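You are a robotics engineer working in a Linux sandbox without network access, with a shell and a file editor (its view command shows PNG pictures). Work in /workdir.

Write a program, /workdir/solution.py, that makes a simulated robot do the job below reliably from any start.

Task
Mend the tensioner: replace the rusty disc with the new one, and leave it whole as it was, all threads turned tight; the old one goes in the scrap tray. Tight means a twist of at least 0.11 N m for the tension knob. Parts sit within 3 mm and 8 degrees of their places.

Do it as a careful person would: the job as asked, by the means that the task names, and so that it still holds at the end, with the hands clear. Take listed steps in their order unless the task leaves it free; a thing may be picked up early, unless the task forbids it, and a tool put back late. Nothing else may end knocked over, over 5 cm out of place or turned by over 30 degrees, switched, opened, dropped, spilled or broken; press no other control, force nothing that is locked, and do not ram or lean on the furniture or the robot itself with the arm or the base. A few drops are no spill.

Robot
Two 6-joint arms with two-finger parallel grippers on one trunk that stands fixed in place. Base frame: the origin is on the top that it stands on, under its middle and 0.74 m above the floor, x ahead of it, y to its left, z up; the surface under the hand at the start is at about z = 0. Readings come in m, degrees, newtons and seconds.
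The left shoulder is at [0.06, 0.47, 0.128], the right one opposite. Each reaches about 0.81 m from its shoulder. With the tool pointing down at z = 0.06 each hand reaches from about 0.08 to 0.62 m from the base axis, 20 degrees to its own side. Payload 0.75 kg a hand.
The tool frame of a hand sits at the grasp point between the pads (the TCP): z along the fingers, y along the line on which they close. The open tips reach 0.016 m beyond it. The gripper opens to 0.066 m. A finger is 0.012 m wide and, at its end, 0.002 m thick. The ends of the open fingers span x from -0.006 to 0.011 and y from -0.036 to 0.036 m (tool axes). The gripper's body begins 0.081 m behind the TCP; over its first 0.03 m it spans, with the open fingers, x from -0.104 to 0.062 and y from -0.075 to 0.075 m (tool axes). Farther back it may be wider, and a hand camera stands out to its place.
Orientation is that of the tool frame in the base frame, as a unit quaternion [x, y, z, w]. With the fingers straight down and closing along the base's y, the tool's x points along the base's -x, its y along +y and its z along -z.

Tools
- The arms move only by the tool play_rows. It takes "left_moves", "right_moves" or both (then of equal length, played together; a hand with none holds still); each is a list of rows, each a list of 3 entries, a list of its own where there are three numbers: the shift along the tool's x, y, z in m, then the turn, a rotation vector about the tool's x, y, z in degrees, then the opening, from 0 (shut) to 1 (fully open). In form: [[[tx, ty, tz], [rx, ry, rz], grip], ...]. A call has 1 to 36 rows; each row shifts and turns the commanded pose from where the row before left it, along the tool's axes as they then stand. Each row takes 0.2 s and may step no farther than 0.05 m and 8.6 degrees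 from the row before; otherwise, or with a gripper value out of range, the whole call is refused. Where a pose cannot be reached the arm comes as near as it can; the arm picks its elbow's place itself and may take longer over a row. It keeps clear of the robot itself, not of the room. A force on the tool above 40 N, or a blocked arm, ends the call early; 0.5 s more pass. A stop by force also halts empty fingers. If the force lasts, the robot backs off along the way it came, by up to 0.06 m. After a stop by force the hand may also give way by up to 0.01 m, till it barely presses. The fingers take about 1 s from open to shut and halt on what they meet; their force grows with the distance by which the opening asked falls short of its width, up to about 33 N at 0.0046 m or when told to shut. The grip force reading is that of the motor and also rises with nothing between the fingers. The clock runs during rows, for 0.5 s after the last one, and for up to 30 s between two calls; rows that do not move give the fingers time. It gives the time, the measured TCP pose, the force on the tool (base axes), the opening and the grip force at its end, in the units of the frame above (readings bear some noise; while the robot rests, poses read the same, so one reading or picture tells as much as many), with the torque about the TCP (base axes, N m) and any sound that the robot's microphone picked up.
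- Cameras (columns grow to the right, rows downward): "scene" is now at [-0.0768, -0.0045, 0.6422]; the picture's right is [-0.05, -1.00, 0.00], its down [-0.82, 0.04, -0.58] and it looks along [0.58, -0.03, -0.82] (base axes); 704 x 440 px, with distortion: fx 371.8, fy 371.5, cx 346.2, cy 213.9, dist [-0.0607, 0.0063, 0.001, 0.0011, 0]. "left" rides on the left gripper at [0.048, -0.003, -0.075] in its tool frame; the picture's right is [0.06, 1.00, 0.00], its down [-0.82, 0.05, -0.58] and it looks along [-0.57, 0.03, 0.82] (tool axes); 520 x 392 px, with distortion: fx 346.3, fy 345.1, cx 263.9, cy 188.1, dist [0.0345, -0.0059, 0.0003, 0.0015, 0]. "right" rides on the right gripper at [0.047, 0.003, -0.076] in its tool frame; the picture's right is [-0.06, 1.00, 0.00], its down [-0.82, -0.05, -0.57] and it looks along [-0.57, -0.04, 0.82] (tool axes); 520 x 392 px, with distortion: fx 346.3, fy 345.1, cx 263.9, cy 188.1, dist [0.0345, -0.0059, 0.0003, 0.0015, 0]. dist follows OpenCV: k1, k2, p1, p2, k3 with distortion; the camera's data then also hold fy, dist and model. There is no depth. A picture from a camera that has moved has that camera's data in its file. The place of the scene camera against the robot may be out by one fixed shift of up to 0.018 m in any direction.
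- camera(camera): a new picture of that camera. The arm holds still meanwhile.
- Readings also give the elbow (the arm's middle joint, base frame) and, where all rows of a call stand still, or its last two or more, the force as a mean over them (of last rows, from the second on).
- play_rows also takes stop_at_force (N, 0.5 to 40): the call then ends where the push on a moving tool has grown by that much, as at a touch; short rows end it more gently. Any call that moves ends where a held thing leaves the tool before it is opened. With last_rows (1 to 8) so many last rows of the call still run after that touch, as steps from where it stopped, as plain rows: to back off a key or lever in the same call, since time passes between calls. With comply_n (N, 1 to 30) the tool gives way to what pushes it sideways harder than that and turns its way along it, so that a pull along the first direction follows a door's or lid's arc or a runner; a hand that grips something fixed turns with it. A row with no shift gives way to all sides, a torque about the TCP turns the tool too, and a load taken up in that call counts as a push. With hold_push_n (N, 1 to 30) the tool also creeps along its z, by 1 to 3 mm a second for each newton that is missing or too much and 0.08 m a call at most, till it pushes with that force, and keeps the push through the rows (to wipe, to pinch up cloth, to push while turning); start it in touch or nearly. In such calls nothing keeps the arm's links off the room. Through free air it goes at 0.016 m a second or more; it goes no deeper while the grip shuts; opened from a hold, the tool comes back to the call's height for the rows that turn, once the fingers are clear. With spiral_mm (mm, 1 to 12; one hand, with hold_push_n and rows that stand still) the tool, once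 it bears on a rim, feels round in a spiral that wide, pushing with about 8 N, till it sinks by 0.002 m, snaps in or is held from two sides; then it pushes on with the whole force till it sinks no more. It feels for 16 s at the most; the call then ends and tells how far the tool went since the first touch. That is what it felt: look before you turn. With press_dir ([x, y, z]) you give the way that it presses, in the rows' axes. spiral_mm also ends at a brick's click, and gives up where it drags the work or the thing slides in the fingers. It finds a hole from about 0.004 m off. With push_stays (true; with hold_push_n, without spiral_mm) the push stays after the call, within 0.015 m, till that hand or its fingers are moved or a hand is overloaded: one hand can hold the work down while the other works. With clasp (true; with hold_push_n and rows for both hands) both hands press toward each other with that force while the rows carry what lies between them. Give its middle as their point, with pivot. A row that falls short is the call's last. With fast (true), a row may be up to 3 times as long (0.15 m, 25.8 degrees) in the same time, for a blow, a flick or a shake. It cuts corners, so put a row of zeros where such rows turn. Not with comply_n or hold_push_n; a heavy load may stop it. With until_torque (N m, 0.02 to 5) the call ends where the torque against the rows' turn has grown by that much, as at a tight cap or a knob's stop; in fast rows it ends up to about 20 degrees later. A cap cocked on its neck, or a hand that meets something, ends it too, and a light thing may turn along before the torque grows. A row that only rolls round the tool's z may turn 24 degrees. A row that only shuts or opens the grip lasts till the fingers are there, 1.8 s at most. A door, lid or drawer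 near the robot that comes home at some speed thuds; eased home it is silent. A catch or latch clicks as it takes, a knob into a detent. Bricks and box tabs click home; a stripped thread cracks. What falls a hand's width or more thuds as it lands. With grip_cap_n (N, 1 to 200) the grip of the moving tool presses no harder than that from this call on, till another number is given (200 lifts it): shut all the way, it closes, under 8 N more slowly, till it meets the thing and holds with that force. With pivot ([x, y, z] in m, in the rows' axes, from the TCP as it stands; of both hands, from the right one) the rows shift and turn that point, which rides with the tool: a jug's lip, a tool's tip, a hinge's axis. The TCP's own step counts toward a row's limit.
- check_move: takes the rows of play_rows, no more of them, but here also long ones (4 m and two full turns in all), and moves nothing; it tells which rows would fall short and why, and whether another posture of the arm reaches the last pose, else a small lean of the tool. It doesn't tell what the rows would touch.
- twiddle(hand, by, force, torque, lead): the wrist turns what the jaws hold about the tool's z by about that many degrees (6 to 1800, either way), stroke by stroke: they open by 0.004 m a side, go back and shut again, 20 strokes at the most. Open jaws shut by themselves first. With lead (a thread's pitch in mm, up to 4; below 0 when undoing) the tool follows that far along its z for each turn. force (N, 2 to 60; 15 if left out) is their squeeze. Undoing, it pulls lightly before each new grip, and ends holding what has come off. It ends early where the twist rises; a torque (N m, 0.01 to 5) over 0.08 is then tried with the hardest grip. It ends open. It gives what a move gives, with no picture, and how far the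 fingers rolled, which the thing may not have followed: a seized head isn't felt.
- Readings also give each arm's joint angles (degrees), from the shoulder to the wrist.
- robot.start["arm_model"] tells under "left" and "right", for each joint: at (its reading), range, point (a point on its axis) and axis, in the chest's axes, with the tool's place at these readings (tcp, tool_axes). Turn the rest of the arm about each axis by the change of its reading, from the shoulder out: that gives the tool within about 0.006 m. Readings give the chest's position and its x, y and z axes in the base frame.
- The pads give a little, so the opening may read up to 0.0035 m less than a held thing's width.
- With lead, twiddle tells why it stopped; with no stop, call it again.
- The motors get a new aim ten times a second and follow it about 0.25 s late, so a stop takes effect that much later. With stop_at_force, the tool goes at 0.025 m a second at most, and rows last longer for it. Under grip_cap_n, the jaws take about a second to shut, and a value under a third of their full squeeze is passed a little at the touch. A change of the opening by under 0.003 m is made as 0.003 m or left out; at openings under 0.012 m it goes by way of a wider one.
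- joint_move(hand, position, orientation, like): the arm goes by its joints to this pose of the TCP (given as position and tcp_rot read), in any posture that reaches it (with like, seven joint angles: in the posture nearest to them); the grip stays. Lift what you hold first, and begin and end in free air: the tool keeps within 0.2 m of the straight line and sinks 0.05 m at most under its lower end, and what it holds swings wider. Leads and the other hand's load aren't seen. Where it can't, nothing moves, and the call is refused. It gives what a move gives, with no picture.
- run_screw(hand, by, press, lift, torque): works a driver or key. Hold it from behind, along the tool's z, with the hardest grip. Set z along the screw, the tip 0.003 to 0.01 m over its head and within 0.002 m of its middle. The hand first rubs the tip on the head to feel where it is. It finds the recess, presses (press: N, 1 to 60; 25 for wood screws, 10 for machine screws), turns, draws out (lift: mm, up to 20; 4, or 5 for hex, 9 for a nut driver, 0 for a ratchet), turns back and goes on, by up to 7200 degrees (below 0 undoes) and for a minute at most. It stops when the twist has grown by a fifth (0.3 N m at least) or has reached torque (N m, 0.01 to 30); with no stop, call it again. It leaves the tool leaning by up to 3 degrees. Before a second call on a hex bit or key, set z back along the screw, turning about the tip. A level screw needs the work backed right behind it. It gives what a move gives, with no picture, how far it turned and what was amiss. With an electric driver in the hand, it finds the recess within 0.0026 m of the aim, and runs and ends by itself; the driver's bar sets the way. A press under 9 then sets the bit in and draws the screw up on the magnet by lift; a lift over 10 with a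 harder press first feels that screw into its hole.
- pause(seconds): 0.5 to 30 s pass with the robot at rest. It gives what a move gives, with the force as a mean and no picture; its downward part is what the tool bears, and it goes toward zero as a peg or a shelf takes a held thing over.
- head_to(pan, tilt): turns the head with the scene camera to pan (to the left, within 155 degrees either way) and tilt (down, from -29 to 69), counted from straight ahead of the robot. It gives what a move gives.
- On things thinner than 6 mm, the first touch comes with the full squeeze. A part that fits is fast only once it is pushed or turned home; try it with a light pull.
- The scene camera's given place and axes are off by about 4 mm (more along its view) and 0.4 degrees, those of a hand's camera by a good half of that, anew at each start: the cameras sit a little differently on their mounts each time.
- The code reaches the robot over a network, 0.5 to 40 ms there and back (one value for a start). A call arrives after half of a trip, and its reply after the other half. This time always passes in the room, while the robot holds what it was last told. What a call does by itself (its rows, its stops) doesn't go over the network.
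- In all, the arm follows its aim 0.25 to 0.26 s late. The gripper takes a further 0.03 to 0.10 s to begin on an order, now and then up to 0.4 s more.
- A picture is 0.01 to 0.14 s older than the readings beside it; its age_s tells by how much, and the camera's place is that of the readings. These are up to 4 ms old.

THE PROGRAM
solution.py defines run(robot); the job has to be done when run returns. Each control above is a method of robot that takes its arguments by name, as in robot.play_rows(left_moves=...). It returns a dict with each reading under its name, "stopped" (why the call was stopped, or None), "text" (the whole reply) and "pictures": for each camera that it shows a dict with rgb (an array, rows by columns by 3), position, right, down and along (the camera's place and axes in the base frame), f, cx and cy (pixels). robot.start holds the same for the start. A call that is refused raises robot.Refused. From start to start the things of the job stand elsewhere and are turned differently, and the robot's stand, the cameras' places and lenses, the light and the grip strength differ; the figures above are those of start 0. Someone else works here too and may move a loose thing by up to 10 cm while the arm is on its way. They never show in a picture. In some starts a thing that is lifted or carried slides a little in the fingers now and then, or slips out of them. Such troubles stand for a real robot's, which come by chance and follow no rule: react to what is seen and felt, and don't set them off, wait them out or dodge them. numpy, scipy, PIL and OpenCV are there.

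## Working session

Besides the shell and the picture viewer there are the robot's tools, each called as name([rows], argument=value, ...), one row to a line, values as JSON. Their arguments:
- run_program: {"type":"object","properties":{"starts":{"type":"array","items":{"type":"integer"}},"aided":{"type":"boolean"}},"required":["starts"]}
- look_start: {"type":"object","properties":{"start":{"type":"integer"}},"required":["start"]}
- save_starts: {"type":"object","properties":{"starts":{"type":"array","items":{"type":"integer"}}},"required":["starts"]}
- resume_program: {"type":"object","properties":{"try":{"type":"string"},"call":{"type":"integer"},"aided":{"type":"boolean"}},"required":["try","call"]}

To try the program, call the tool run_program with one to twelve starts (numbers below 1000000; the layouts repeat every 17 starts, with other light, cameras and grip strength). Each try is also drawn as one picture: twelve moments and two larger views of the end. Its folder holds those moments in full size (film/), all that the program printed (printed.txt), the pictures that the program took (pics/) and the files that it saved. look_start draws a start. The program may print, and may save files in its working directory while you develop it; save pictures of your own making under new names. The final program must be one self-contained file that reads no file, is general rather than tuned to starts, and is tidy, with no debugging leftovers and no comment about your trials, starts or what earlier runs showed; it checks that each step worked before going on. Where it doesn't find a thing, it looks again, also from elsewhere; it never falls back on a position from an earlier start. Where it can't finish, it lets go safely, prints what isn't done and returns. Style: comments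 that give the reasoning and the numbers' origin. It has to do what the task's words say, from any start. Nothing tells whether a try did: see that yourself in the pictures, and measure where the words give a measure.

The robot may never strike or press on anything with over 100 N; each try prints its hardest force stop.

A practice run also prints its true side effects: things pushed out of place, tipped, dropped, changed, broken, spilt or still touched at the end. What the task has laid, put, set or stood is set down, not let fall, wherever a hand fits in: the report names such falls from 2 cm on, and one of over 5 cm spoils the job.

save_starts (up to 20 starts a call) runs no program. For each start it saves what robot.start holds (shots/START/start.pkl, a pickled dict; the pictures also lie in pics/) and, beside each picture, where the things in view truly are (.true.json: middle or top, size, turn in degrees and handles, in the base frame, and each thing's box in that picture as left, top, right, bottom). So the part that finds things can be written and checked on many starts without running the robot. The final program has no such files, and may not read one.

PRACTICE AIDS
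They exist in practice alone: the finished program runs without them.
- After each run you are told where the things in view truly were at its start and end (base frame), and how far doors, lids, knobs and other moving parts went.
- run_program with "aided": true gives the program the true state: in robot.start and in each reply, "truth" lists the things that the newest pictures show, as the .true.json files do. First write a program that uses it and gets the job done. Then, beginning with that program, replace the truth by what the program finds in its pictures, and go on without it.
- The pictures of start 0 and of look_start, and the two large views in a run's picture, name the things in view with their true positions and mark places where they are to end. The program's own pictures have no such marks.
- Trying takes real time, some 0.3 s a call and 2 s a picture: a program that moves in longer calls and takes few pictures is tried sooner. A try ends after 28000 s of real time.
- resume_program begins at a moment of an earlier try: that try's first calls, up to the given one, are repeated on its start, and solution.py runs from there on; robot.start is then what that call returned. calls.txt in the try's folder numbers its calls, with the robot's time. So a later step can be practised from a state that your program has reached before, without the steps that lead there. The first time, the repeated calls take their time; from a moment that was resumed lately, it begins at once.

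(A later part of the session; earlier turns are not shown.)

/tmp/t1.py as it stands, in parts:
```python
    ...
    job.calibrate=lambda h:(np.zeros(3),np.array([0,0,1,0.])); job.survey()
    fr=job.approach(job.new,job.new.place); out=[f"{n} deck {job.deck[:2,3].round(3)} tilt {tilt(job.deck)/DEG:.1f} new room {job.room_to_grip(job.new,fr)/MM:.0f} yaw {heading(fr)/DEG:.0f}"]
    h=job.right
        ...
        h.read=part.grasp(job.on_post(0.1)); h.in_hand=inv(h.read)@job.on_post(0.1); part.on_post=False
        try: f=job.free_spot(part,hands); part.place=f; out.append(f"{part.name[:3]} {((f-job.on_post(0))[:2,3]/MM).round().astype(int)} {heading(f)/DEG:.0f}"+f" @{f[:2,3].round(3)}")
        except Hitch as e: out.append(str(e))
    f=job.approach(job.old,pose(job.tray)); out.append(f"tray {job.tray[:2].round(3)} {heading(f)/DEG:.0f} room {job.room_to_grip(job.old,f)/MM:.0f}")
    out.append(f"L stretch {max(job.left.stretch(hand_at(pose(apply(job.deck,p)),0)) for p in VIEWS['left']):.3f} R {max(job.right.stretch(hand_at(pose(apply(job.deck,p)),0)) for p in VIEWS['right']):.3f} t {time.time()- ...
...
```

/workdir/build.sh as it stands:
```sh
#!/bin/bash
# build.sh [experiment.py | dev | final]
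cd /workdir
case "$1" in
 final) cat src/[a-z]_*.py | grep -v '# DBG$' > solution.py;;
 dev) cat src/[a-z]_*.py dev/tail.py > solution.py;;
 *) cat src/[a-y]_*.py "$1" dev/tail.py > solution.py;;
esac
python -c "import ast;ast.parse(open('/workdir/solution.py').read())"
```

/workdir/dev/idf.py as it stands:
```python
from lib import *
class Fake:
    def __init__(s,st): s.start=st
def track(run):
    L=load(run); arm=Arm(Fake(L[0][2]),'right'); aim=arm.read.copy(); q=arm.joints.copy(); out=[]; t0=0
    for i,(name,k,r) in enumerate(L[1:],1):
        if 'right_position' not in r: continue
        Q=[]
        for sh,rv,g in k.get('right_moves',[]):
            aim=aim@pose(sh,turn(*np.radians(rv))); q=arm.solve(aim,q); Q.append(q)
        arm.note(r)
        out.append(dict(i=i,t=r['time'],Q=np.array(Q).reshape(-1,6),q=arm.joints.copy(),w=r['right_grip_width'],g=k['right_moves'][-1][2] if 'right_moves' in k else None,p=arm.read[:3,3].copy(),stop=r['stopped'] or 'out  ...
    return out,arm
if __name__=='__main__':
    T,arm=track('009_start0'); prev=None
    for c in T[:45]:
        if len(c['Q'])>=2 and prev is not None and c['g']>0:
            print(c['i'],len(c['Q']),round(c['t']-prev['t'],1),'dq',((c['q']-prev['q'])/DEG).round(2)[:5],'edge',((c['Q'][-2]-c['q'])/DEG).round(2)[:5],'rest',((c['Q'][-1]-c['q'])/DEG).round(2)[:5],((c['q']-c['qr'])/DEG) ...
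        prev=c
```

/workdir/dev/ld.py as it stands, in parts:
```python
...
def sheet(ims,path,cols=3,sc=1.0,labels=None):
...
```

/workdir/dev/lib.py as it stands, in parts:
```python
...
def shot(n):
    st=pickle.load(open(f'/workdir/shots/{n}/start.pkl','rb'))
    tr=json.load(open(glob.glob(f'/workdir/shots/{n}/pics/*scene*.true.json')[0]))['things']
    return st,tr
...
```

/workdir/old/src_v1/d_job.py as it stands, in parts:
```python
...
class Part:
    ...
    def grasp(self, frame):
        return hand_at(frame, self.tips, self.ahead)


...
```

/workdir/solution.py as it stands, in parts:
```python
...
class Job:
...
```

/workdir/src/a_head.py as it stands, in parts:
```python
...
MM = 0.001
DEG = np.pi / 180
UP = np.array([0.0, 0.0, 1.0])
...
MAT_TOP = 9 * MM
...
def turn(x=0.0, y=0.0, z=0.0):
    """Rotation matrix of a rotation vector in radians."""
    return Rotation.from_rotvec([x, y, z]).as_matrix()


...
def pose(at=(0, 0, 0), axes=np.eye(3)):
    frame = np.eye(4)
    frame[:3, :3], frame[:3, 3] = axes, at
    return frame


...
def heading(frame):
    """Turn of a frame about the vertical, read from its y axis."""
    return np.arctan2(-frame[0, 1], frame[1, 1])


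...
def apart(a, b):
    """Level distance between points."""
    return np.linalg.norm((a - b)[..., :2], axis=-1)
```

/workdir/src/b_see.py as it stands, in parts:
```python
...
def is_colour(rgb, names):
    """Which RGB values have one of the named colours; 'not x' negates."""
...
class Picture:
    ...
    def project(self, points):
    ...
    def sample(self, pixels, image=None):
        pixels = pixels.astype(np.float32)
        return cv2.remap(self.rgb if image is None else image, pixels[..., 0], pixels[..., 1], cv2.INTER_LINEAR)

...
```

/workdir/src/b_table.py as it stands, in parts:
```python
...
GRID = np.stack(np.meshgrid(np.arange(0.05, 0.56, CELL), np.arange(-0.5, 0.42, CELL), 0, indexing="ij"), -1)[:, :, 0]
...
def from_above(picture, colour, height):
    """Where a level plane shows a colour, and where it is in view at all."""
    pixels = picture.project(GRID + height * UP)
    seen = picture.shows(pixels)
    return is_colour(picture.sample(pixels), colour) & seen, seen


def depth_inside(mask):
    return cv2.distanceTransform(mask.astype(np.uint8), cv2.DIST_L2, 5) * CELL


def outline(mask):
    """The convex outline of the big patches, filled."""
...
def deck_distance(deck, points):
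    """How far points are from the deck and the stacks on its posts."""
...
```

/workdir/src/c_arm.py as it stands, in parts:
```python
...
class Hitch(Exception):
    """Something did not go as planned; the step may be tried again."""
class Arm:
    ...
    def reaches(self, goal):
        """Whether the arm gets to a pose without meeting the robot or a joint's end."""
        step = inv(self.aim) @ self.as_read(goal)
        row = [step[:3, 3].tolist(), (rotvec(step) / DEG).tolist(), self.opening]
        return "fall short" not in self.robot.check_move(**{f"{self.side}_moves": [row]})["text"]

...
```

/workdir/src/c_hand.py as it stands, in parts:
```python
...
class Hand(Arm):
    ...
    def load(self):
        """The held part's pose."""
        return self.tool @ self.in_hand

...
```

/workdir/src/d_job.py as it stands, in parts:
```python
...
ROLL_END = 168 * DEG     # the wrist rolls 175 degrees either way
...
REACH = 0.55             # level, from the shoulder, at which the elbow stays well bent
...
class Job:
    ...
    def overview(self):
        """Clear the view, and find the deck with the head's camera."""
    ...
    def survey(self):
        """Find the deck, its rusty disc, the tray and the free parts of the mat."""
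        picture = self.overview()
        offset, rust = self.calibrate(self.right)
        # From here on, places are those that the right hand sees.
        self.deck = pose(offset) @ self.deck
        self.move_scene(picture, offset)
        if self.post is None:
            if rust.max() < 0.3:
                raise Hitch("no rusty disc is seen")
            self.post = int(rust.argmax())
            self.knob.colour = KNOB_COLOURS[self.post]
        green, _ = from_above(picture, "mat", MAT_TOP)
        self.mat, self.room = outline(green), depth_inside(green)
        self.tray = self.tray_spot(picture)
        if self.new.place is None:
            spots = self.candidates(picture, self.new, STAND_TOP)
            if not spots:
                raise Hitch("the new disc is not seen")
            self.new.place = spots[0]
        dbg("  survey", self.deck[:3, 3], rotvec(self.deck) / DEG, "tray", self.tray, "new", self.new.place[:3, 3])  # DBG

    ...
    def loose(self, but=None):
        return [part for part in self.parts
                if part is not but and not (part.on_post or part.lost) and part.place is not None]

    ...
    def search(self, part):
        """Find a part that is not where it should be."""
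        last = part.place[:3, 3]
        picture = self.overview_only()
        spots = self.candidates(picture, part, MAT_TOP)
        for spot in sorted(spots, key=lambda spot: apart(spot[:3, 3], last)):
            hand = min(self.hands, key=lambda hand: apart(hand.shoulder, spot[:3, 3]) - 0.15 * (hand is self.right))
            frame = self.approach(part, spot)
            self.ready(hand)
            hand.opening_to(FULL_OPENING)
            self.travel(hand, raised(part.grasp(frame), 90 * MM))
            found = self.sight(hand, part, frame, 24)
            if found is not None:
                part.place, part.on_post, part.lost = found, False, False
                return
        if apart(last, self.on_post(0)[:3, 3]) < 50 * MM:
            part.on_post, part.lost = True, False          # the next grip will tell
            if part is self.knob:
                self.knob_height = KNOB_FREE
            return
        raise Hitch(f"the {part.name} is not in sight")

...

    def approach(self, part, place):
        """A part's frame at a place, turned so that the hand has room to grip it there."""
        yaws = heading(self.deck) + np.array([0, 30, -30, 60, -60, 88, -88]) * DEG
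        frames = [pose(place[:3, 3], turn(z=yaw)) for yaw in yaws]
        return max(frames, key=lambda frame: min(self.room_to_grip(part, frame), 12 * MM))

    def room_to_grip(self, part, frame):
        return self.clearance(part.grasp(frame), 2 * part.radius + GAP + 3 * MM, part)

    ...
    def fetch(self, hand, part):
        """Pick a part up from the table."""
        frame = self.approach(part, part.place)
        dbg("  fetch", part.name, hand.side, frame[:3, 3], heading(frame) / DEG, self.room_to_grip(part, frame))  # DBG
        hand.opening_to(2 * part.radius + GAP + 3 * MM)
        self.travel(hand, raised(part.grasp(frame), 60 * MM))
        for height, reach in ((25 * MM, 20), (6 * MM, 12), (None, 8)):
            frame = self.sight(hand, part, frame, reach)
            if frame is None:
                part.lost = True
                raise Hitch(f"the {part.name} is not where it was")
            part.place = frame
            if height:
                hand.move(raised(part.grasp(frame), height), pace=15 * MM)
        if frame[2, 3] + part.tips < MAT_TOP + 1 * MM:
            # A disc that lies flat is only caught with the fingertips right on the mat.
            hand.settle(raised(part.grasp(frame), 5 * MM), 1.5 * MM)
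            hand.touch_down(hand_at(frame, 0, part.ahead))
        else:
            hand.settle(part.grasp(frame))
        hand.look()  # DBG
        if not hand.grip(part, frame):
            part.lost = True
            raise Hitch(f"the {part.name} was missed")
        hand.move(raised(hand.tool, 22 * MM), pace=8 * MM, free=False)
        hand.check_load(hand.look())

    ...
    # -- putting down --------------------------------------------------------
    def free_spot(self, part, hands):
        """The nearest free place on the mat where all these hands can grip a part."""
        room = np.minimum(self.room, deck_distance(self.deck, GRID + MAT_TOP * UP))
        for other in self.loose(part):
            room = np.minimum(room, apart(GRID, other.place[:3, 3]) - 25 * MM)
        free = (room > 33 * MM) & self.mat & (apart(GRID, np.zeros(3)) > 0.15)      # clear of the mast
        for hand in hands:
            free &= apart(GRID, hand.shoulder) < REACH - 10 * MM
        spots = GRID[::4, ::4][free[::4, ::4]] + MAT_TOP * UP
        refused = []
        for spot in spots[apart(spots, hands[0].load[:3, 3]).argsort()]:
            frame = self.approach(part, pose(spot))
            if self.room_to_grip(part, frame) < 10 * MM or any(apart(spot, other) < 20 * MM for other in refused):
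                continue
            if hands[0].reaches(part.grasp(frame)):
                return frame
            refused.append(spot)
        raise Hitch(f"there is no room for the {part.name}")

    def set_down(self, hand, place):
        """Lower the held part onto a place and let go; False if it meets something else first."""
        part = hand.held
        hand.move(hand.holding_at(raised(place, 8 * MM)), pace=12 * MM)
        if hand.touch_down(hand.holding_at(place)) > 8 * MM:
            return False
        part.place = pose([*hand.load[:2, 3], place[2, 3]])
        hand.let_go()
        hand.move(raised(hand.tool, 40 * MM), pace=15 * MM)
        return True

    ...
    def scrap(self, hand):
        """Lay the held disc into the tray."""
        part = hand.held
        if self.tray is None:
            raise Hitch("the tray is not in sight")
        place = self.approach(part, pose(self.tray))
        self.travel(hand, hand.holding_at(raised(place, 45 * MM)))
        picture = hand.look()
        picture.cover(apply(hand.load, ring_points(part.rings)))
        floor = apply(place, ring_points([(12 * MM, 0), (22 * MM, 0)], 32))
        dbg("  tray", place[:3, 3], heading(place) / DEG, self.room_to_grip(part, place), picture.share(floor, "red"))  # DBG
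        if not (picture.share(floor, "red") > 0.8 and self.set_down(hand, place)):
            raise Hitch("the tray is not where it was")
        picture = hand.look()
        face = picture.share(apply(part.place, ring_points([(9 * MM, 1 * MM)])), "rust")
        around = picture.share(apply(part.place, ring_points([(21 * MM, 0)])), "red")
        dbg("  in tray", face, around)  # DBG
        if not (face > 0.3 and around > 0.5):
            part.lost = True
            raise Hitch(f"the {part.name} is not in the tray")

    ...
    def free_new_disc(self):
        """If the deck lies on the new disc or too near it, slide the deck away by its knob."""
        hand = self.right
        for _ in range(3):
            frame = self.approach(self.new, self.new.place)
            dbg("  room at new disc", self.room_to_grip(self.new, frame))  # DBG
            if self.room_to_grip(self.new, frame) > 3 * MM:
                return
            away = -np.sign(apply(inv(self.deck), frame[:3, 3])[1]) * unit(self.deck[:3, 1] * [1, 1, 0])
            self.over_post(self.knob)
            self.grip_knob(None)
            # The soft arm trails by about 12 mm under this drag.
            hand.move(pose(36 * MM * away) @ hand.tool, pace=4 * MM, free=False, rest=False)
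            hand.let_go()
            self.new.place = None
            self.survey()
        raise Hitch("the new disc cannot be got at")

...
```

```bash
cd /workdir && python - <<'E'
import re
s=open('src/d_job.py').read()
old=s[s.index("    def free_spot(self"):s.index("    def set_down(self")]
new='''    def free_spot(self, part, hands):
        """The nearest free place on the mat where all these hands can grip a part."""
        room = np.minimum(self.room, deck_distance(self.deck, GRID + MAT_TOP * UP))
        for other in self.loose(part):
            room = np.minimum(room, apart(GRID, other.place[:3, 3]) - 25 * MM)
        free = (room > 30 * MM) & self.mat & (apart(GRID, np.zeros(3)) > 0.12)      # clear of the mast
        for hand in self.hands:
            # What both arms reach is kept free for handing over.
            far = apart(GRID, hand.shoulder)
            free &= far < REACH - 10 * MM if hand in hands else far > REACH + 30 * MM
        spots = GRID[::4, ::4][free[::4, ::4]] + MAT_TOP * UP
        spots = spots[apart(spots, hands[0].load[:3, 3]).argsort()]
        # Right over the knobs the gripper's body has 6 mm to spare; more is better.
        for need in (10 * MM, 5 * MM):
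            refused = []
            for spot in spots:
                if any(apart(spot, other) < 15 * MM for other in refused):
                    continue
                frame = self.approach(part, pose(spot))
                if self.room_to_grip(part, frame) > need and hands[0].reaches(part.grasp(frame)):
                    return frame
                refused.append(spot)
        raise Hitch(f"there is no room for the {part.name}")

'''
s=s.replace(old,new)
open('src/d_job.py','w').write(s)
E
sed -i 's/+f" @{f\[:2,3\].round(3)}")/+f" @{f[:2,3].round(3)} r{job.room_to_grip(part,f)\/MM:.0f}")/' /tmp/t1.py; python /tmp/t1.py
```

```text
0 deck [ 0.322 -0.048] tilt 0.0 new room 15 yaw 0 | kno [-72  -6] 0 @[ 0.25  -0.084] r10 | spr [-72 -62] 0 @[ 0.25 -0.14] r11 | rus [-104   42] 88 @[ 0.218 -0.036] r12 | tray [0.298 0.201] 0 room 70 | L stretch 0.530 R 0.561 t 0.5
1 deck [ 0.268 -0.095] tilt 0.0 new room 12 yaw 0 | kno [-74   1] 0 @[ 0.194 -0.124] r10 | spr [-74 -55] 0 @[ 0.194 -0.18 ] r11 | rus [-106  137] 60 @[0.162 0.012] r13 | tray [0.239 0.153] 0 room 68 | L stretch 0.550 R 0.502 t 0.6
2 deck [ 0.256 -0.081] tilt 0.0 new room 15 yaw 30 | kno [-78   3] 30 @[ 0.178 -0.108] r10 | spr [-78 -53] 0 @[ 0.178 -0.164] r11 | rus [-94 155] 60 @[0.162 0.044] r10 | tray [0.243 0.173] 0 room 75 | L stretch 0.535 R 0.507 t 0.6
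3 deck [ 0.319 -0.035] tilt 0.0 new room 64 yaw -1 | kno [-84 -59] -1 @[ 0.234 -0.124] r10 | spr [ -52 -123] 59 @[ 0.266 -0.188] r11 | rus [-108   21] 87 @[ 0.21  -0.044] r16 | tray [0.294 0.149] 87 room 18 | L stretch 0.519 R 0.570 t 0.5
4 deck [ 0.225 -0.029] tilt 0.0 new room 20 yaw 0 | kno [-79 -49] 0 @[ 0.146 -0.108] r10 | spr [97  7] 88 @[ 0.322 -0.052] r13 | rus [-87   7] 0 @[ 0.138 -0.052] r6 | tray [0.202 0.159] 0 room 13 | L stretch 0.482 R 0.542 t 0.5
5 deck [ 0.202 -0.034] tilt 5.5 new room 37 yaw -3 | kno [ -95 -100] -63 @[ 0.106 -0.164] r12 | spr [   1 -156] -91 @[ 0.202 -0.22 ] r13 | rus [-87 124] 85 @[0.114 0.06 ] r5 | tray [0.192 0.133] 85 room 6 | L stretch 0.502 R 0.530 t 1.1
6 deck [ 0.271 -0.044] tilt 0.0 new room 13 yaw 30 | kno [99 14] 88 @[ 0.37 -0.06] r13 | spr [  11 -146] -88 @[ 0.282 -0.22 ] r11 | rus [-85  22] 0 @[ 0.186 -0.052] r6 | tray [0.258 0.236] 0 room 97 | L stretch 0.508 R 0.544 t 0.6
7 deck [ 0.272 -0.096] tilt 8.4 new room 2 yaw 63 | kno [-88 -14] -85 @[ 0.186 -0.14 ] r11 | spr [-88 -70] 91 @[ 0.186 -0.196] r14 | rus [-88 170] 63 @[0.186 0.044] r7 | tray [0.261 0.198] 3 room 96 | L stretch 0.562 R 0.514 t 0.8
8 deck [ 0.32  -0.035] tilt 4.5 new room 67 yaw 0 | kno [106 -51] 88 @[ 0.426 -0.116] r12 | spr [  50 -139] -60 @[ 0.37  -0.204] r12 | there is no room for the rusty disc | tray [0.308 0.143] 88 room 16 | L stretch 0.536 R 0.565 t 0.8
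9 deck [ 0.259 -0.087] tilt 0.0 new room 15 yaw -0 | kno [-73   1] -0 @[ 0.186 -0.116] r10 | spr [-73 -55] -0 @[ 0.186 -0.172] r11 | rus [-113   57] 88 @[ 0.146 -0.06 ] r22 | tray [0.246 0.149] -0 room 57 | L stretch 0.540 R 0.505 t 0.5
10 deck [ 0.222 -0.042] tilt 0.0 new room 28 yaw -0 | kno [-76 -36] -0 @[ 0.146 -0.108] r10 | spr [92 12] -88 @[ 0.314 -0.06 ] r11 | rus [-76  20] -0 @[ 0.146 -0.052] r6 | tray [0.207 0.175] -0 room 38 | L stretch 0.492 R 0.530 t 0.6
11 deck [ 0.22  -0.026] tilt 0.0 new room 46 yaw 0 | kno [ 86 -36] 88 @[ 0.306 -0.092] r10 | spr [  14 -132] 88 @[ 0.234 -0.188] r11 | there is no room for the rusty disc | tray [0.194 0.174] 0 room 23 | L stretch 0.479 R 0.542 t 0.5
12 deck [ 0.326 -0.042] tilt 0.0 new room 41 yaw -0 | kno [-76 -12] -0 @[ 0.25  -0.084] r10 | spr [-76 -68] -0 @[ 0.25 -0.14] r11 | rus [-108   36] 88 @[ 0.218 -0.036] r16 | tray [0.305 0.158] -0 room 22 | L stretch 0.528 R 0.567 t 0.5
13 deck [ 0.301 -0.085] tilt 4.1 new room 74 yaw -1 | kno [ -91 -105] -61 @[ 0.21 -0.22] r11 | spr [  53 -137] -61 @[ 0.354 -0.252] r12 | there is no room for the rusty disc | tray [0.293 0.089] 87 room 13 | L stretch 0.568 R 0.520 t 1.0
14 deck [ 0.208 -0.044] tilt 0.0 new room 26 yaw -0 | kno [ 90 -34] 88 @[ 0.298 -0.108] r10 | spr [106  22] 88 @[ 0.314 -0.052] r17 | rus [-78  86] -0 @[0.13  0.012] r6 | tray [0.19  0.136] 88 room 14 | L stretch 0.491 R 0.524 t 0.5
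15 deck [ 0.26  -0.093] tilt 0.0 new room 11 yaw 60 | kno [-74  -1] 0 @[ 0.186 -0.124] r10 | spr [94  7] 88 @[ 0.354 -0.116] r11 | rus [-90 167] 60 @[0.17  0.044] r12 | tray [0.243 0.185] 0 room 98 | L stretch 0.546 R 0.500 t 0.6
16 deck [ 0.317 -0.074] tilt 0.0 new room 20 yaw 0 | kno [-75  -4] 0 @[ 0.242 -0.108] r10 | spr [-75 -60] 0 @[ 0.242 -0.164] r11 | rus [-99 148] 60 @[0.218 0.044] r12 | tray [0.289 0.156] 0 room 52 | L stretch 0.550 R 0.538 t 0.5
```

```bash
cd /workdir && cat > /tmp/t2.py <<'E'
import sys; sys.path.insert(0,'/workdir/dev')
from idf import *
import lib; lib.dbg=dbg=lambda *a:None
class FR:
    def __init__(s,st): s.start=st
    def camera(s,camera): return s.start
    def check_move(s,**k): return {'text':'ok'}
ims=[];NS=(4,5,6,8,11,13)
for n in NS:
    st,tr=shot(n); job=Job(FR(st)); job.withdraw=lambda h:None
    job.calibrate=lambda h:(np.zeros(3),np.array([0,0,1,0.])); job.survey()
    pic=job.overview()
    im=np.clip(pic.sample(pic.project(GRID+MAT_TOP*UP)),0,255).astype('u1')
    im[job.room==0]=im[job.room==0]//2+np.array([100,0,0],'u1')
    im[job.room>30*MM]+=np.array([0,0,80],'u1')
    both=(apart(GRID,job.left.shoulder)<0.54)&(apart(GRID,job.right.shoulder)<0.54)
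    im[both&~cv2.erode(both.astype('u1'),np.ones((3,3))).astype(bool)]=255
    ims.append(np.ascontiguousarray(im[::-1,::-1]))
print(job.left.shoulder,job.right.shoulder)
sheet(ims,'/tmp/s.png',3,1,[str(k) for k in NS])
E
python /tmp/t2.py
```

```text
[0.0599 0.47   0.1279] [ 0.0599 -0.47    0.1279]
```

View /tmp/s.png

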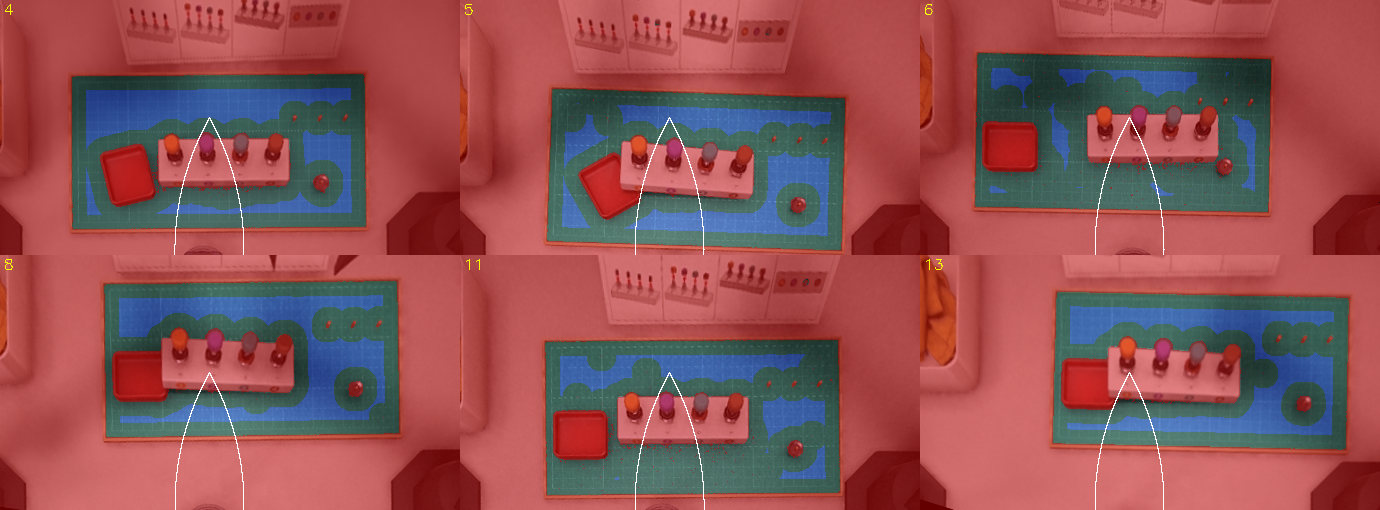

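```bash
cd /workdir && python - <<'E'
s=open('src/d_job.py').read()
s=s.replace("free = (room > 30 * MM) & self.mat","free = (room > 25 * MM) & self.mat")
old=s[s.index("            refused = []\n            for spot in spots:"):s.index('        raise Hitch(f"there is no room')]
new='''            for spot in spots:
                frame = self.approach(part, pose(spot))
                if self.room_to_grip(part, frame) > need and hands[0].reaches(part.grasp(frame)):
                    return frame
'''
s=s.replace(old,new)
open('src/d_job.py','w').write(s)
s=open('src/b_table.py').read()
s=s.replace("    return is_colour(picture.sample(pixels), colour) & seen, seen","    smooth = cv2.GaussianBlur(picture.sample(pixels), (3, 3), 0)          # against the camera's grain\n    return is_colour(smooth, colour) & seen, seen")
open('src/b_table.py','w').write(s)
E
python /tmp/t1.py; sed -i 's/job.room>30/job.room>25/' /tmp/t2.py; python /tmp/t2.py
```

```text
0 deck [ 0.322 -0.048] tilt 0.0 new room 15 yaw 0 | kno [-72  -6] 0 @[ 0.25  -0.084] r10 | spr [-72 -62] 0 @[ 0.25 -0.14] r11 | rus [-104   34] 88 @[ 0.218 -0.044] r12 | tray [0.298 0.201] 0 room 70 | L stretch 0.530 R 0.561 t 0.6
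1 deck [ 0.268 -0.095] tilt 0.0 new room 14 yaw 30 | kno [-66   1] 0 @[ 0.202 -0.124] r10 | spr [86  9] 88 @[ 0.354 -0.116] r11 | rus [-106   65] 88 @[ 0.162 -0.06 ] r16 | tray [0.239 0.153] 0 room 68 | L stretch 0.550 R 0.502 t 0.6
2 deck [ 0.256 -0.081] tilt 0.0 new room 15 yaw 30 | kno [-70   3] 0 @[ 0.186 -0.108] r10 | spr [-70 -53] 0 @[ 0.186 -0.164] r11 | rus [-102   51] 88 @[ 0.154 -0.06 ] r11 | tray [0.243 0.173] 0 room 75 | L stretch 0.535 R 0.507 t 0.6
3 deck [ 0.319 -0.035] tilt 0.0 new room 64 yaw -1 | kno [-68 -19] -1 @[ 0.25  -0.084] r10 | spr [-76 -75] -1 @[ 0.242 -0.14 ] r11 | rus [-100   21] -89 @[ 0.218 -0.044] r10 | tray [0.294 0.149] 87 room 18 | L stretch 0.519 R 0.570 t 0.5
4 deck [ 0.225 -0.029] tilt 0.0 new room 19 yaw 0 | kno [-71 -49] 0 @[ 0.154 -0.108] r10 | spr [ 89 -33] 88 @[ 0.314 -0.092] r11 | rus [-71   7] 0 @[ 0.154 -0.052] r6 | tray [0.202 0.159] 0 room 13 | L stretch 0.482 R 0.542 t 0.9
5 deck [ 0.202 -0.034] tilt 5.5 new room 37 yaw -3 | kno [-103  -52] -91 @[ 0.098 -0.116] r15 | spr [  49 -140] -63 @[ 0.25  -0.204] r12 | rus [-95 124] 85 @[0.106 0.06 ] r13 | tray [0.192 0.133] 85 room 6 | L stretch 0.502 R 0.530 t 2.1
6 deck [ 0.271 -0.044] tilt 0.0 new room 13 yaw 30 | kno [-69 -26] 0 @[ 0.202 -0.1  ] r10 | spr [91 14] 88 @[ 0.362 -0.06 ] r11 | rus [-101   22] -88 @[ 0.17  -0.052] r11 | tray [0.258 0.235] 0 room 97 | L stretch 0.508 R 0.544 t 0.6
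7 deck [ 0.272 -0.096] tilt 8.4 new room 2 yaw 63 | kno [-88  -6] 91 @[ 0.186 -0.132] r10 | spr [-88 -62] 91 @[ 0.186 -0.188] r13 | rus [-96  74] 91 @[ 0.178 -0.052] r13 | tray [0.261 0.198] 3 room 96 | L stretch 0.562 R 0.514 t 1.0
8 deck [ 0.32  -0.035] tilt 4.5 new room 67 yaw 0 | kno [ 98 -51] 88 @[ 0.418 -0.116] r10 | spr [-94 -99] -60 @[ 0.226 -0.164] r11 | there is no room for the rusty disc | tray [0.308 0.143] 88 room 16 | L stretch 0.536 R 0.565 t 1.7
9 deck [ 0.259 -0.087] tilt 0.0 new room 15 yaw -0 | kno [-73   1] -0 @[ 0.186 -0.116] r10 | spr [87 17] 88 @[ 0.346 -0.1  ] r11 | rus [-105   57] 88 @[ 0.154 -0.06 ] r14 | tray [0.246 0.149] -0 room 57 | L stretch 0.540 R 0.505 t 0.6
10 deck [ 0.222 -0.042] tilt 0.0 new room 30 yaw -0 | kno [-68 -36] -0 @[ 0.154 -0.108] r10 | spr [ 84 -36] 88 @[ 0.306 -0.108] r11 | rus [-100   68] 88 @[ 0.122 -0.004] r10 | tray [0.207 0.175] -0 room 38 | L stretch 0.492 R 0.530 t 0.8
11 deck [ 0.22  -0.026] tilt 0.0 new room 46 yaw 0 | kno [ 86 -28] 88 @[ 0.306 -0.084] r10 | spr [-90 -52] -88 @[ 0.13  -0.108] r11 | rus [-106   -4] 88 @[ 0.114 -0.06 ] r15 | tray [0.194 0.174] 0 room 23 | L stretch 0.479 R 0.542 t 0.7
12 deck [ 0.326 -0.042] tilt 0.0 new room 41 yaw -0 | kno [-68  -4] -0 @[ 0.258 -0.076] r10 | spr [-68 -60] -0 @[ 0.258 -0.132] r11 | rus [-108   36] 88 @[ 0.218 -0.036] r14 | tray [0.305 0.157] -0 room 21 | L stretch 0.528 R 0.567 t 0.7
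13 deck [ 0.301 -0.085] tilt 4.1 new room 74 yaw -1 | kno [-99  -1] -89 @[ 0.202 -0.116] r10 | spr [101   7] 87 @[ 0.402 -0.108] r11 | there is no room for the rusty disc | tray [0.293 0.089] 87 room 13 | L stretch 0.568 R 0.520 t 1.4
14 deck [ 0.208 -0.044] tilt 0.0 new room 26 yaw -0 | kno [-70 -34] -0 @[ 0.138 -0.108] r10 | spr [90  6] 88 @[ 0.298 -0.068] r11 | rus [106  70] 88 @[ 0.314 -0.004] r16 | tray [0.19  0.137] 88 room 14 | L stretch 0.491 R 0.524 t 0.6
15 deck [ 0.26  -0.093] tilt 0.0 new room 11 yaw 60 | kno [-66  -1] 0 @[ 0.194 -0.124] r10 | spr [86  7] 88 @[ 0.346 -0.116] r11 | rus [-98 127] 88 @[0.162 0.004] r10 | tray [0.243 0.185] 0 room 98 | L stretch 0.546 R 0.500 t 0.8
16 deck [ 0.317 -0.074] tilt 0.0 new room 20 yaw 0 | kno [-67  -4] 0 @[ 0.25  -0.108] r10 | spr [-67 -60] 0 @[ 0.25  -0.164] r11 | rus [-99  84] 88 @[ 0.218 -0.02 ] r10 | tray [0.289 0.156] 0 room 52 | L stretch 0.550 R 0.538 t 0.6
[0.0599 0.47   0.1279] [ 0.0599 -0.47    0.1279]
```

View /tmp/s.png

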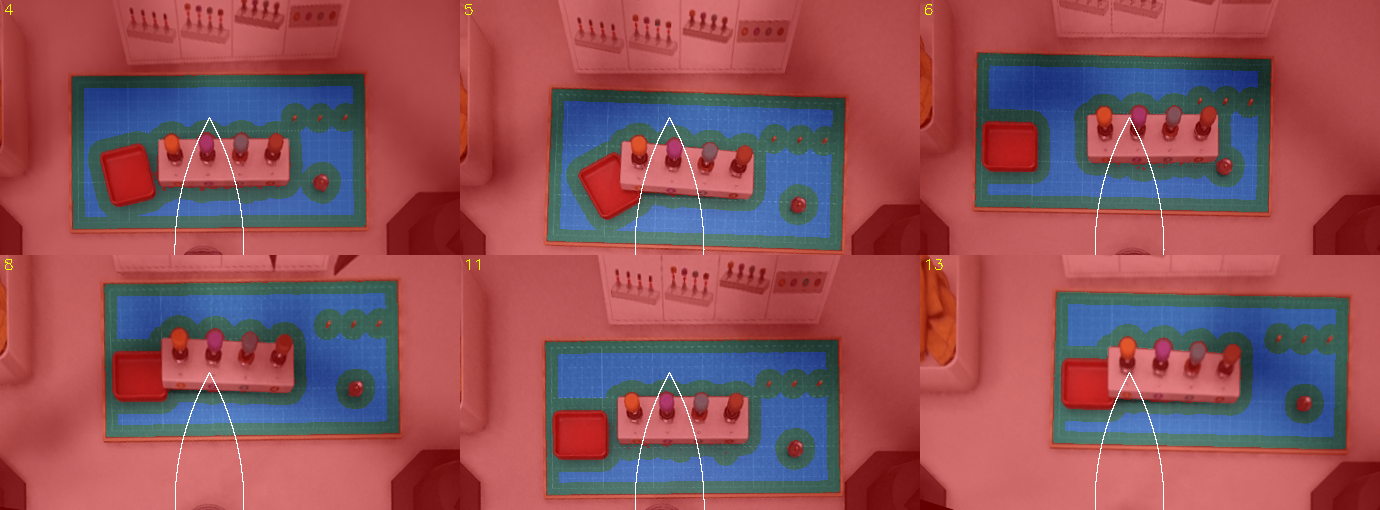

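```bash
cd /workdir && python - <<'E'
s=open('src/d_job.py').read()
old=s[s.index("    def free_spot(self"):s.index("    def set_down(self")]
new='''    def free_spot(self, part, hands):
        """The nearest free place on the mat where all these hands can grip a part."""
        room = np.minimum(self.room, deck_distance(self.deck, GRID + MAT_TOP * UP))
        for other in self.loose(part):
            room = np.minimum(room, apart(GRID, other.place[:3, 3]) - 25 * MM)
        # Little of the mat is in reach of both arms: that is kept for handing over, and used to the edge.
        free = (room > 25 * MM) & (depth_inside(self.mat) > (18 if len(hands) > 1 else 30) * MM)
        for hand in self.hands:
            far = apart(GRID, hand.shoulder)
            free &= far < REACH - 10 * MM if hand in hands else far > REACH + 30 * MM
        free &= apart(GRID, np.zeros(3)) > 0.12                # clear of the mast
        spots = GRID[::2, ::5][free[::2, ::5]] + MAT_TOP * UP
        spots = spots[apart(spots, hands[0].load[:3, 3]).argsort()]
        # Right over the knobs the gripper's body has 6 mm to spare; more is better.
        for need in (10 * MM, 5 * MM):
            for spot in spots:
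                frames = [self.approach(hand, part, pose(spot)) for hand in hands]
                if min(self.room_to_grip(part, frame) for frame in frames) > need and hands[0].reaches(part.grasp(frames[0])):
                    return frames[0]
        raise Hitch(f"there is no room for the {part.name}")

'''
s=s.replace(old,new)
s=s.replace('''    def approach(self, part, place):
        """A part's frame at a place, turned so that the hand has room to grip it there."""
        yaws = heading(self.deck) + np.array([0, 30, -30, 60, -60, 88, -88]) * DEG
        frames = [pose(place[:3, 3], turn(z=yaw)) for yaw in yaws]
''','''    def approach(self, hand, part, place):
        """A part's frame at a place, turned so that a hand has room to grip it there."""
        x, y, _ = place[:3, 3] - hand.shoulder
        yaws = heading(self.deck) + np.array([0, 30, -30, 60, -60, 88, -88]) * DEG
        frames = [pose(place[:3, 3], turn(z=yaw)) for yaw in yaws if abs(np.arctan2(y, x) - yaw) < ROLL_END - 5 * DEG]
''')
s=s.replace("frame = self.approach(part, spot)","frame = self.approach(hand, part, spot)")
s=s.replace("frame = self.approach(part, part.place)","frame = self.approach(hand, part, part.place)")
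s=s.replace("place = self.approach(part, pose(self.tray))","place = self.approach(hand, part, pose(self.tray))")
s=s.replace("frame = self.approach(self.new, self.new.place)","frame = self.approach(hand, self.new, self.new.place)")
s=s.replace("self.mat, self.room = outline(green), depth_inside(green)","self.mat = outline(green)\n        self.room = depth_inside(green | (depth_inside(self.mat) < 8 * MM))      # from things on the mat")
open('src/d_job.py','w').write(s)
E
grep -n "approach(" src/d_job.py; sed -i 's/job.approach(job.new/job.approach(job.right,job.new/; s/job.approach(job.old/job.approach(job.left,job.old/' /tmp/t1.py; python /tmp/t1.py
```

```text
162:            frame = self.approach(hand, part, spot)
202:    def approach(self, hand, part, place):
278:        frame = self.approach(hand, part, part.place)
327:                frames = [self.approach(hand, part, pose(spot)) for hand in hands]
364:        place = self.approach(hand, part, pose(self.tray))
525:            frame = self.approach(hand, self.new, self.new.place)
0 deck [ 0.322 -0.048] tilt 0.0 new room 15 yaw 0 | kno [-68  -2] 0 @[ 0.254 -0.08 ] r10 | spr [-68 -52] 0 @[ 0.254 -0.13 ] r11 | rus [-104   38] 88 @[ 0.218 -0.04 ] r13 | tray [0.298 0.201] 0 room 70 | L stretch 0.530 R 0.561 t 0.9
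1 deck [ 0.268 -0.095] tilt 0.0 new room 14 yaw 30 | kno [-66   5] 0 @[ 0.202 -0.12 ] r10 | spr [-66 -45] 0 @[ 0.202 -0.17 ] r11 | rus [-106   65] 88 @[ 0.162 -0.06 ] r16 | tray [0.239 0.153] 0 room 68 | L stretch 0.550 R 0.502 t 0.8
2 deck [ 0.256 -0.081] tilt 0.0 new room 15 yaw 30 | kno [-66   1] 0 @[ 0.19 -0.11] r10 | spr [-66 -49] 0 @[ 0.19 -0.16] r11 | rus [-102   51] 88 @[ 0.154 -0.06 ] r11 | tray [0.243 0.173] 0 room 75 | L stretch 0.535 R 0.507 t 0.7
3 deck [ 0.319 -0.035] tilt 0.0 new room 64 yaw -1 | kno [-68 -15] -1 @[ 0.25 -0.08] r10 | spr [-76 -65] -1 @[ 0.242 -0.13 ] r11 | rus [-100   25] 87 @[ 0.218 -0.04 ] r10 | tray [0.294 0.149] 87 room 18 | L stretch 0.519 R 0.570 t 0.7
4 deck [ 0.225 -0.029] tilt 0.0 new room 19 yaw 0 | kno [-67 -51] 0 @[ 0.158 -0.11 ] r10 | spr [ 85 -31] 88 @[ 0.31 -0.09] r11 | rus [-103   -1] 88 @[ 0.122 -0.06 ] r13 | tray [0.202 0.159] 0 room 13 | L stretch 0.482 R 0.542 t 1.1
5 deck [ 0.202 -0.034] tilt 5.5 new room 37 yaw -3 | kno [-103  -46] 85 @[ 0.098 -0.11 ] r11 | spr [101 -76] -91 @[ 0.302 -0.14 ] r10 | rus [-95 124] 85 @[0.106 0.06 ] r13 | tray [0.192 0.133] 85 room 6 | L stretch 0.502 R 0.530 t 2.5
6 deck [ 0.271 -0.044] tilt 0.0 new room 13 yaw 30 | kno [-69 -26] 0 @[ 0.202 -0.1  ] r10 | spr [91 14] 88 @[ 0.362 -0.06 ] r11 | rus [-101   24] 88 @[ 0.17 -0.05] r11 | tray [0.258 0.235] 0 room 97 | L stretch 0.508 R 0.544 t 0.9
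7 deck [ 0.272 -0.096] tilt 8.4 new room 2 yaw 63 | kno [-88  -4] -85 @[ 0.186 -0.13 ] r10 | spr [-84 -54] -85 @[ 0.19 -0.18] r10 | rus [-96  76] 91 @[ 0.178 -0.05 ] r12 | tray [0.261 0.198] 3 room 96 | L stretch 0.562 R 0.514 t 1.4
8 deck [ 0.32  -0.035] tilt 4.5 new room 67 yaw 0 | kno [ 98 -45] 88 @[ 0.418 -0.11 ] r11 | spr [ -90 -105] -60 @[ 0.23 -0.17] r11 | rus [-106   25] 88 @[ 0.214 -0.04 ] r12 | tray [0.308 0.143] 88 room 16 | L stretch 0.536 R 0.565 t 2.1
9 deck [ 0.259 -0.087] tilt 0.0 new room 15 yaw -0 | kno [-69  -3] -0 @[ 0.19 -0.12] r10 | spr [-69 -53] -0 @[ 0.19 -0.17] r11 | rus [-101   57] 88 @[ 0.158 -0.06 ] r11 | tray [0.246 0.149] -0 room 57 | L stretch 0.540 R 0.505 t 0.8
10 deck [ 0.222 -0.042] tilt 0.0 new room 30 yaw -0 | kno [-68 -38] -0 @[ 0.154 -0.11 ] r10 | spr [88 12] 88 @[ 0.31 -0.06] r11 | rus [-104   12] 88 @[ 0.118 -0.06 ] r12 | tray [0.207 0.175] -0 room 38 | L stretch 0.492 R 0.530 t 1.1
11 deck [ 0.22  -0.026] tilt 0.0 new room 46 yaw 0 | kno [ 86 -34] 88 @[ 0.306 -0.09 ] r10 | spr [-86 -54] -30 @[ 0.134 -0.11 ] r11 | rus [-102   -4] 88 @[ 0.118 -0.06 ] r12 | tray [0.194 0.174] 0 room 23 | L stretch 0.479 R 0.542 t 1.1
12 deck [ 0.326 -0.042] tilt 0.0 new room 41 yaw -0 | kno [-68  -8] -0 @[ 0.258 -0.08 ] r10 | spr [-68 -58] -0 @[ 0.258 -0.13 ] r11 | rus [-104   32] 88 @[ 0.222 -0.04 ] r12 | tray [0.305 0.157] -0 room 21 | L stretch 0.528 R 0.567 t 0.9
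13 deck [ 0.301 -0.085] tilt 4.1 new room 74 yaw -1 | kno [101   5] 87 @[ 0.402 -0.11 ] r11 | spr [101 -55] 87 @[ 0.402 -0.17 ] r12 | rus [-103   65] 87 @[ 0.198 -0.05 ] r13 | tray [0.293 0.089] 87 room 13 | L stretch 0.568 R 0.520 t 1.9
14 deck [ 0.208 -0.044] tilt 0.0 new room 26 yaw -0 | kno [-66 -36] -0 @[ 0.142 -0.11 ] r10 | spr [ 82 -36] -88 @[ 0.29 -0.11] r11 | rus [102  74] 88 @[0.31 0.  ] r13 | tray [0.19  0.137] 88 room 14 | L stretch 0.491 R 0.524 t 1.1
15 deck [ 0.26  -0.093] tilt 0.0 new room 11 yaw 60 | kno [-66   3] 0 @[ 0.194 -0.12 ] r10 | spr [-66 -47] 0 @[ 0.194 -0.17 ] r11 | rus [-102   63] 88 @[ 0.158 -0.06 ] r12 | tray [0.243 0.185] 0 room 98 | L stretch 0.546 R 0.500 t 0.8
16 deck [ 0.317 -0.074] tilt 0.0 new room 20 yaw 0 | kno [-67   4] 0 @[ 0.25 -0.1 ] r10 | spr [-67 -46] 0 @[ 0.25 -0.15] r11 | rus [-103   64] 88 @[ 0.214 -0.04 ] r12 | tray [0.289 0.156] 0 room 52 | L stretch 0.550 R 0.538 t 0.8
```

```bash
cd /workdir && ./build.sh dev
```

```text
(no output)
```

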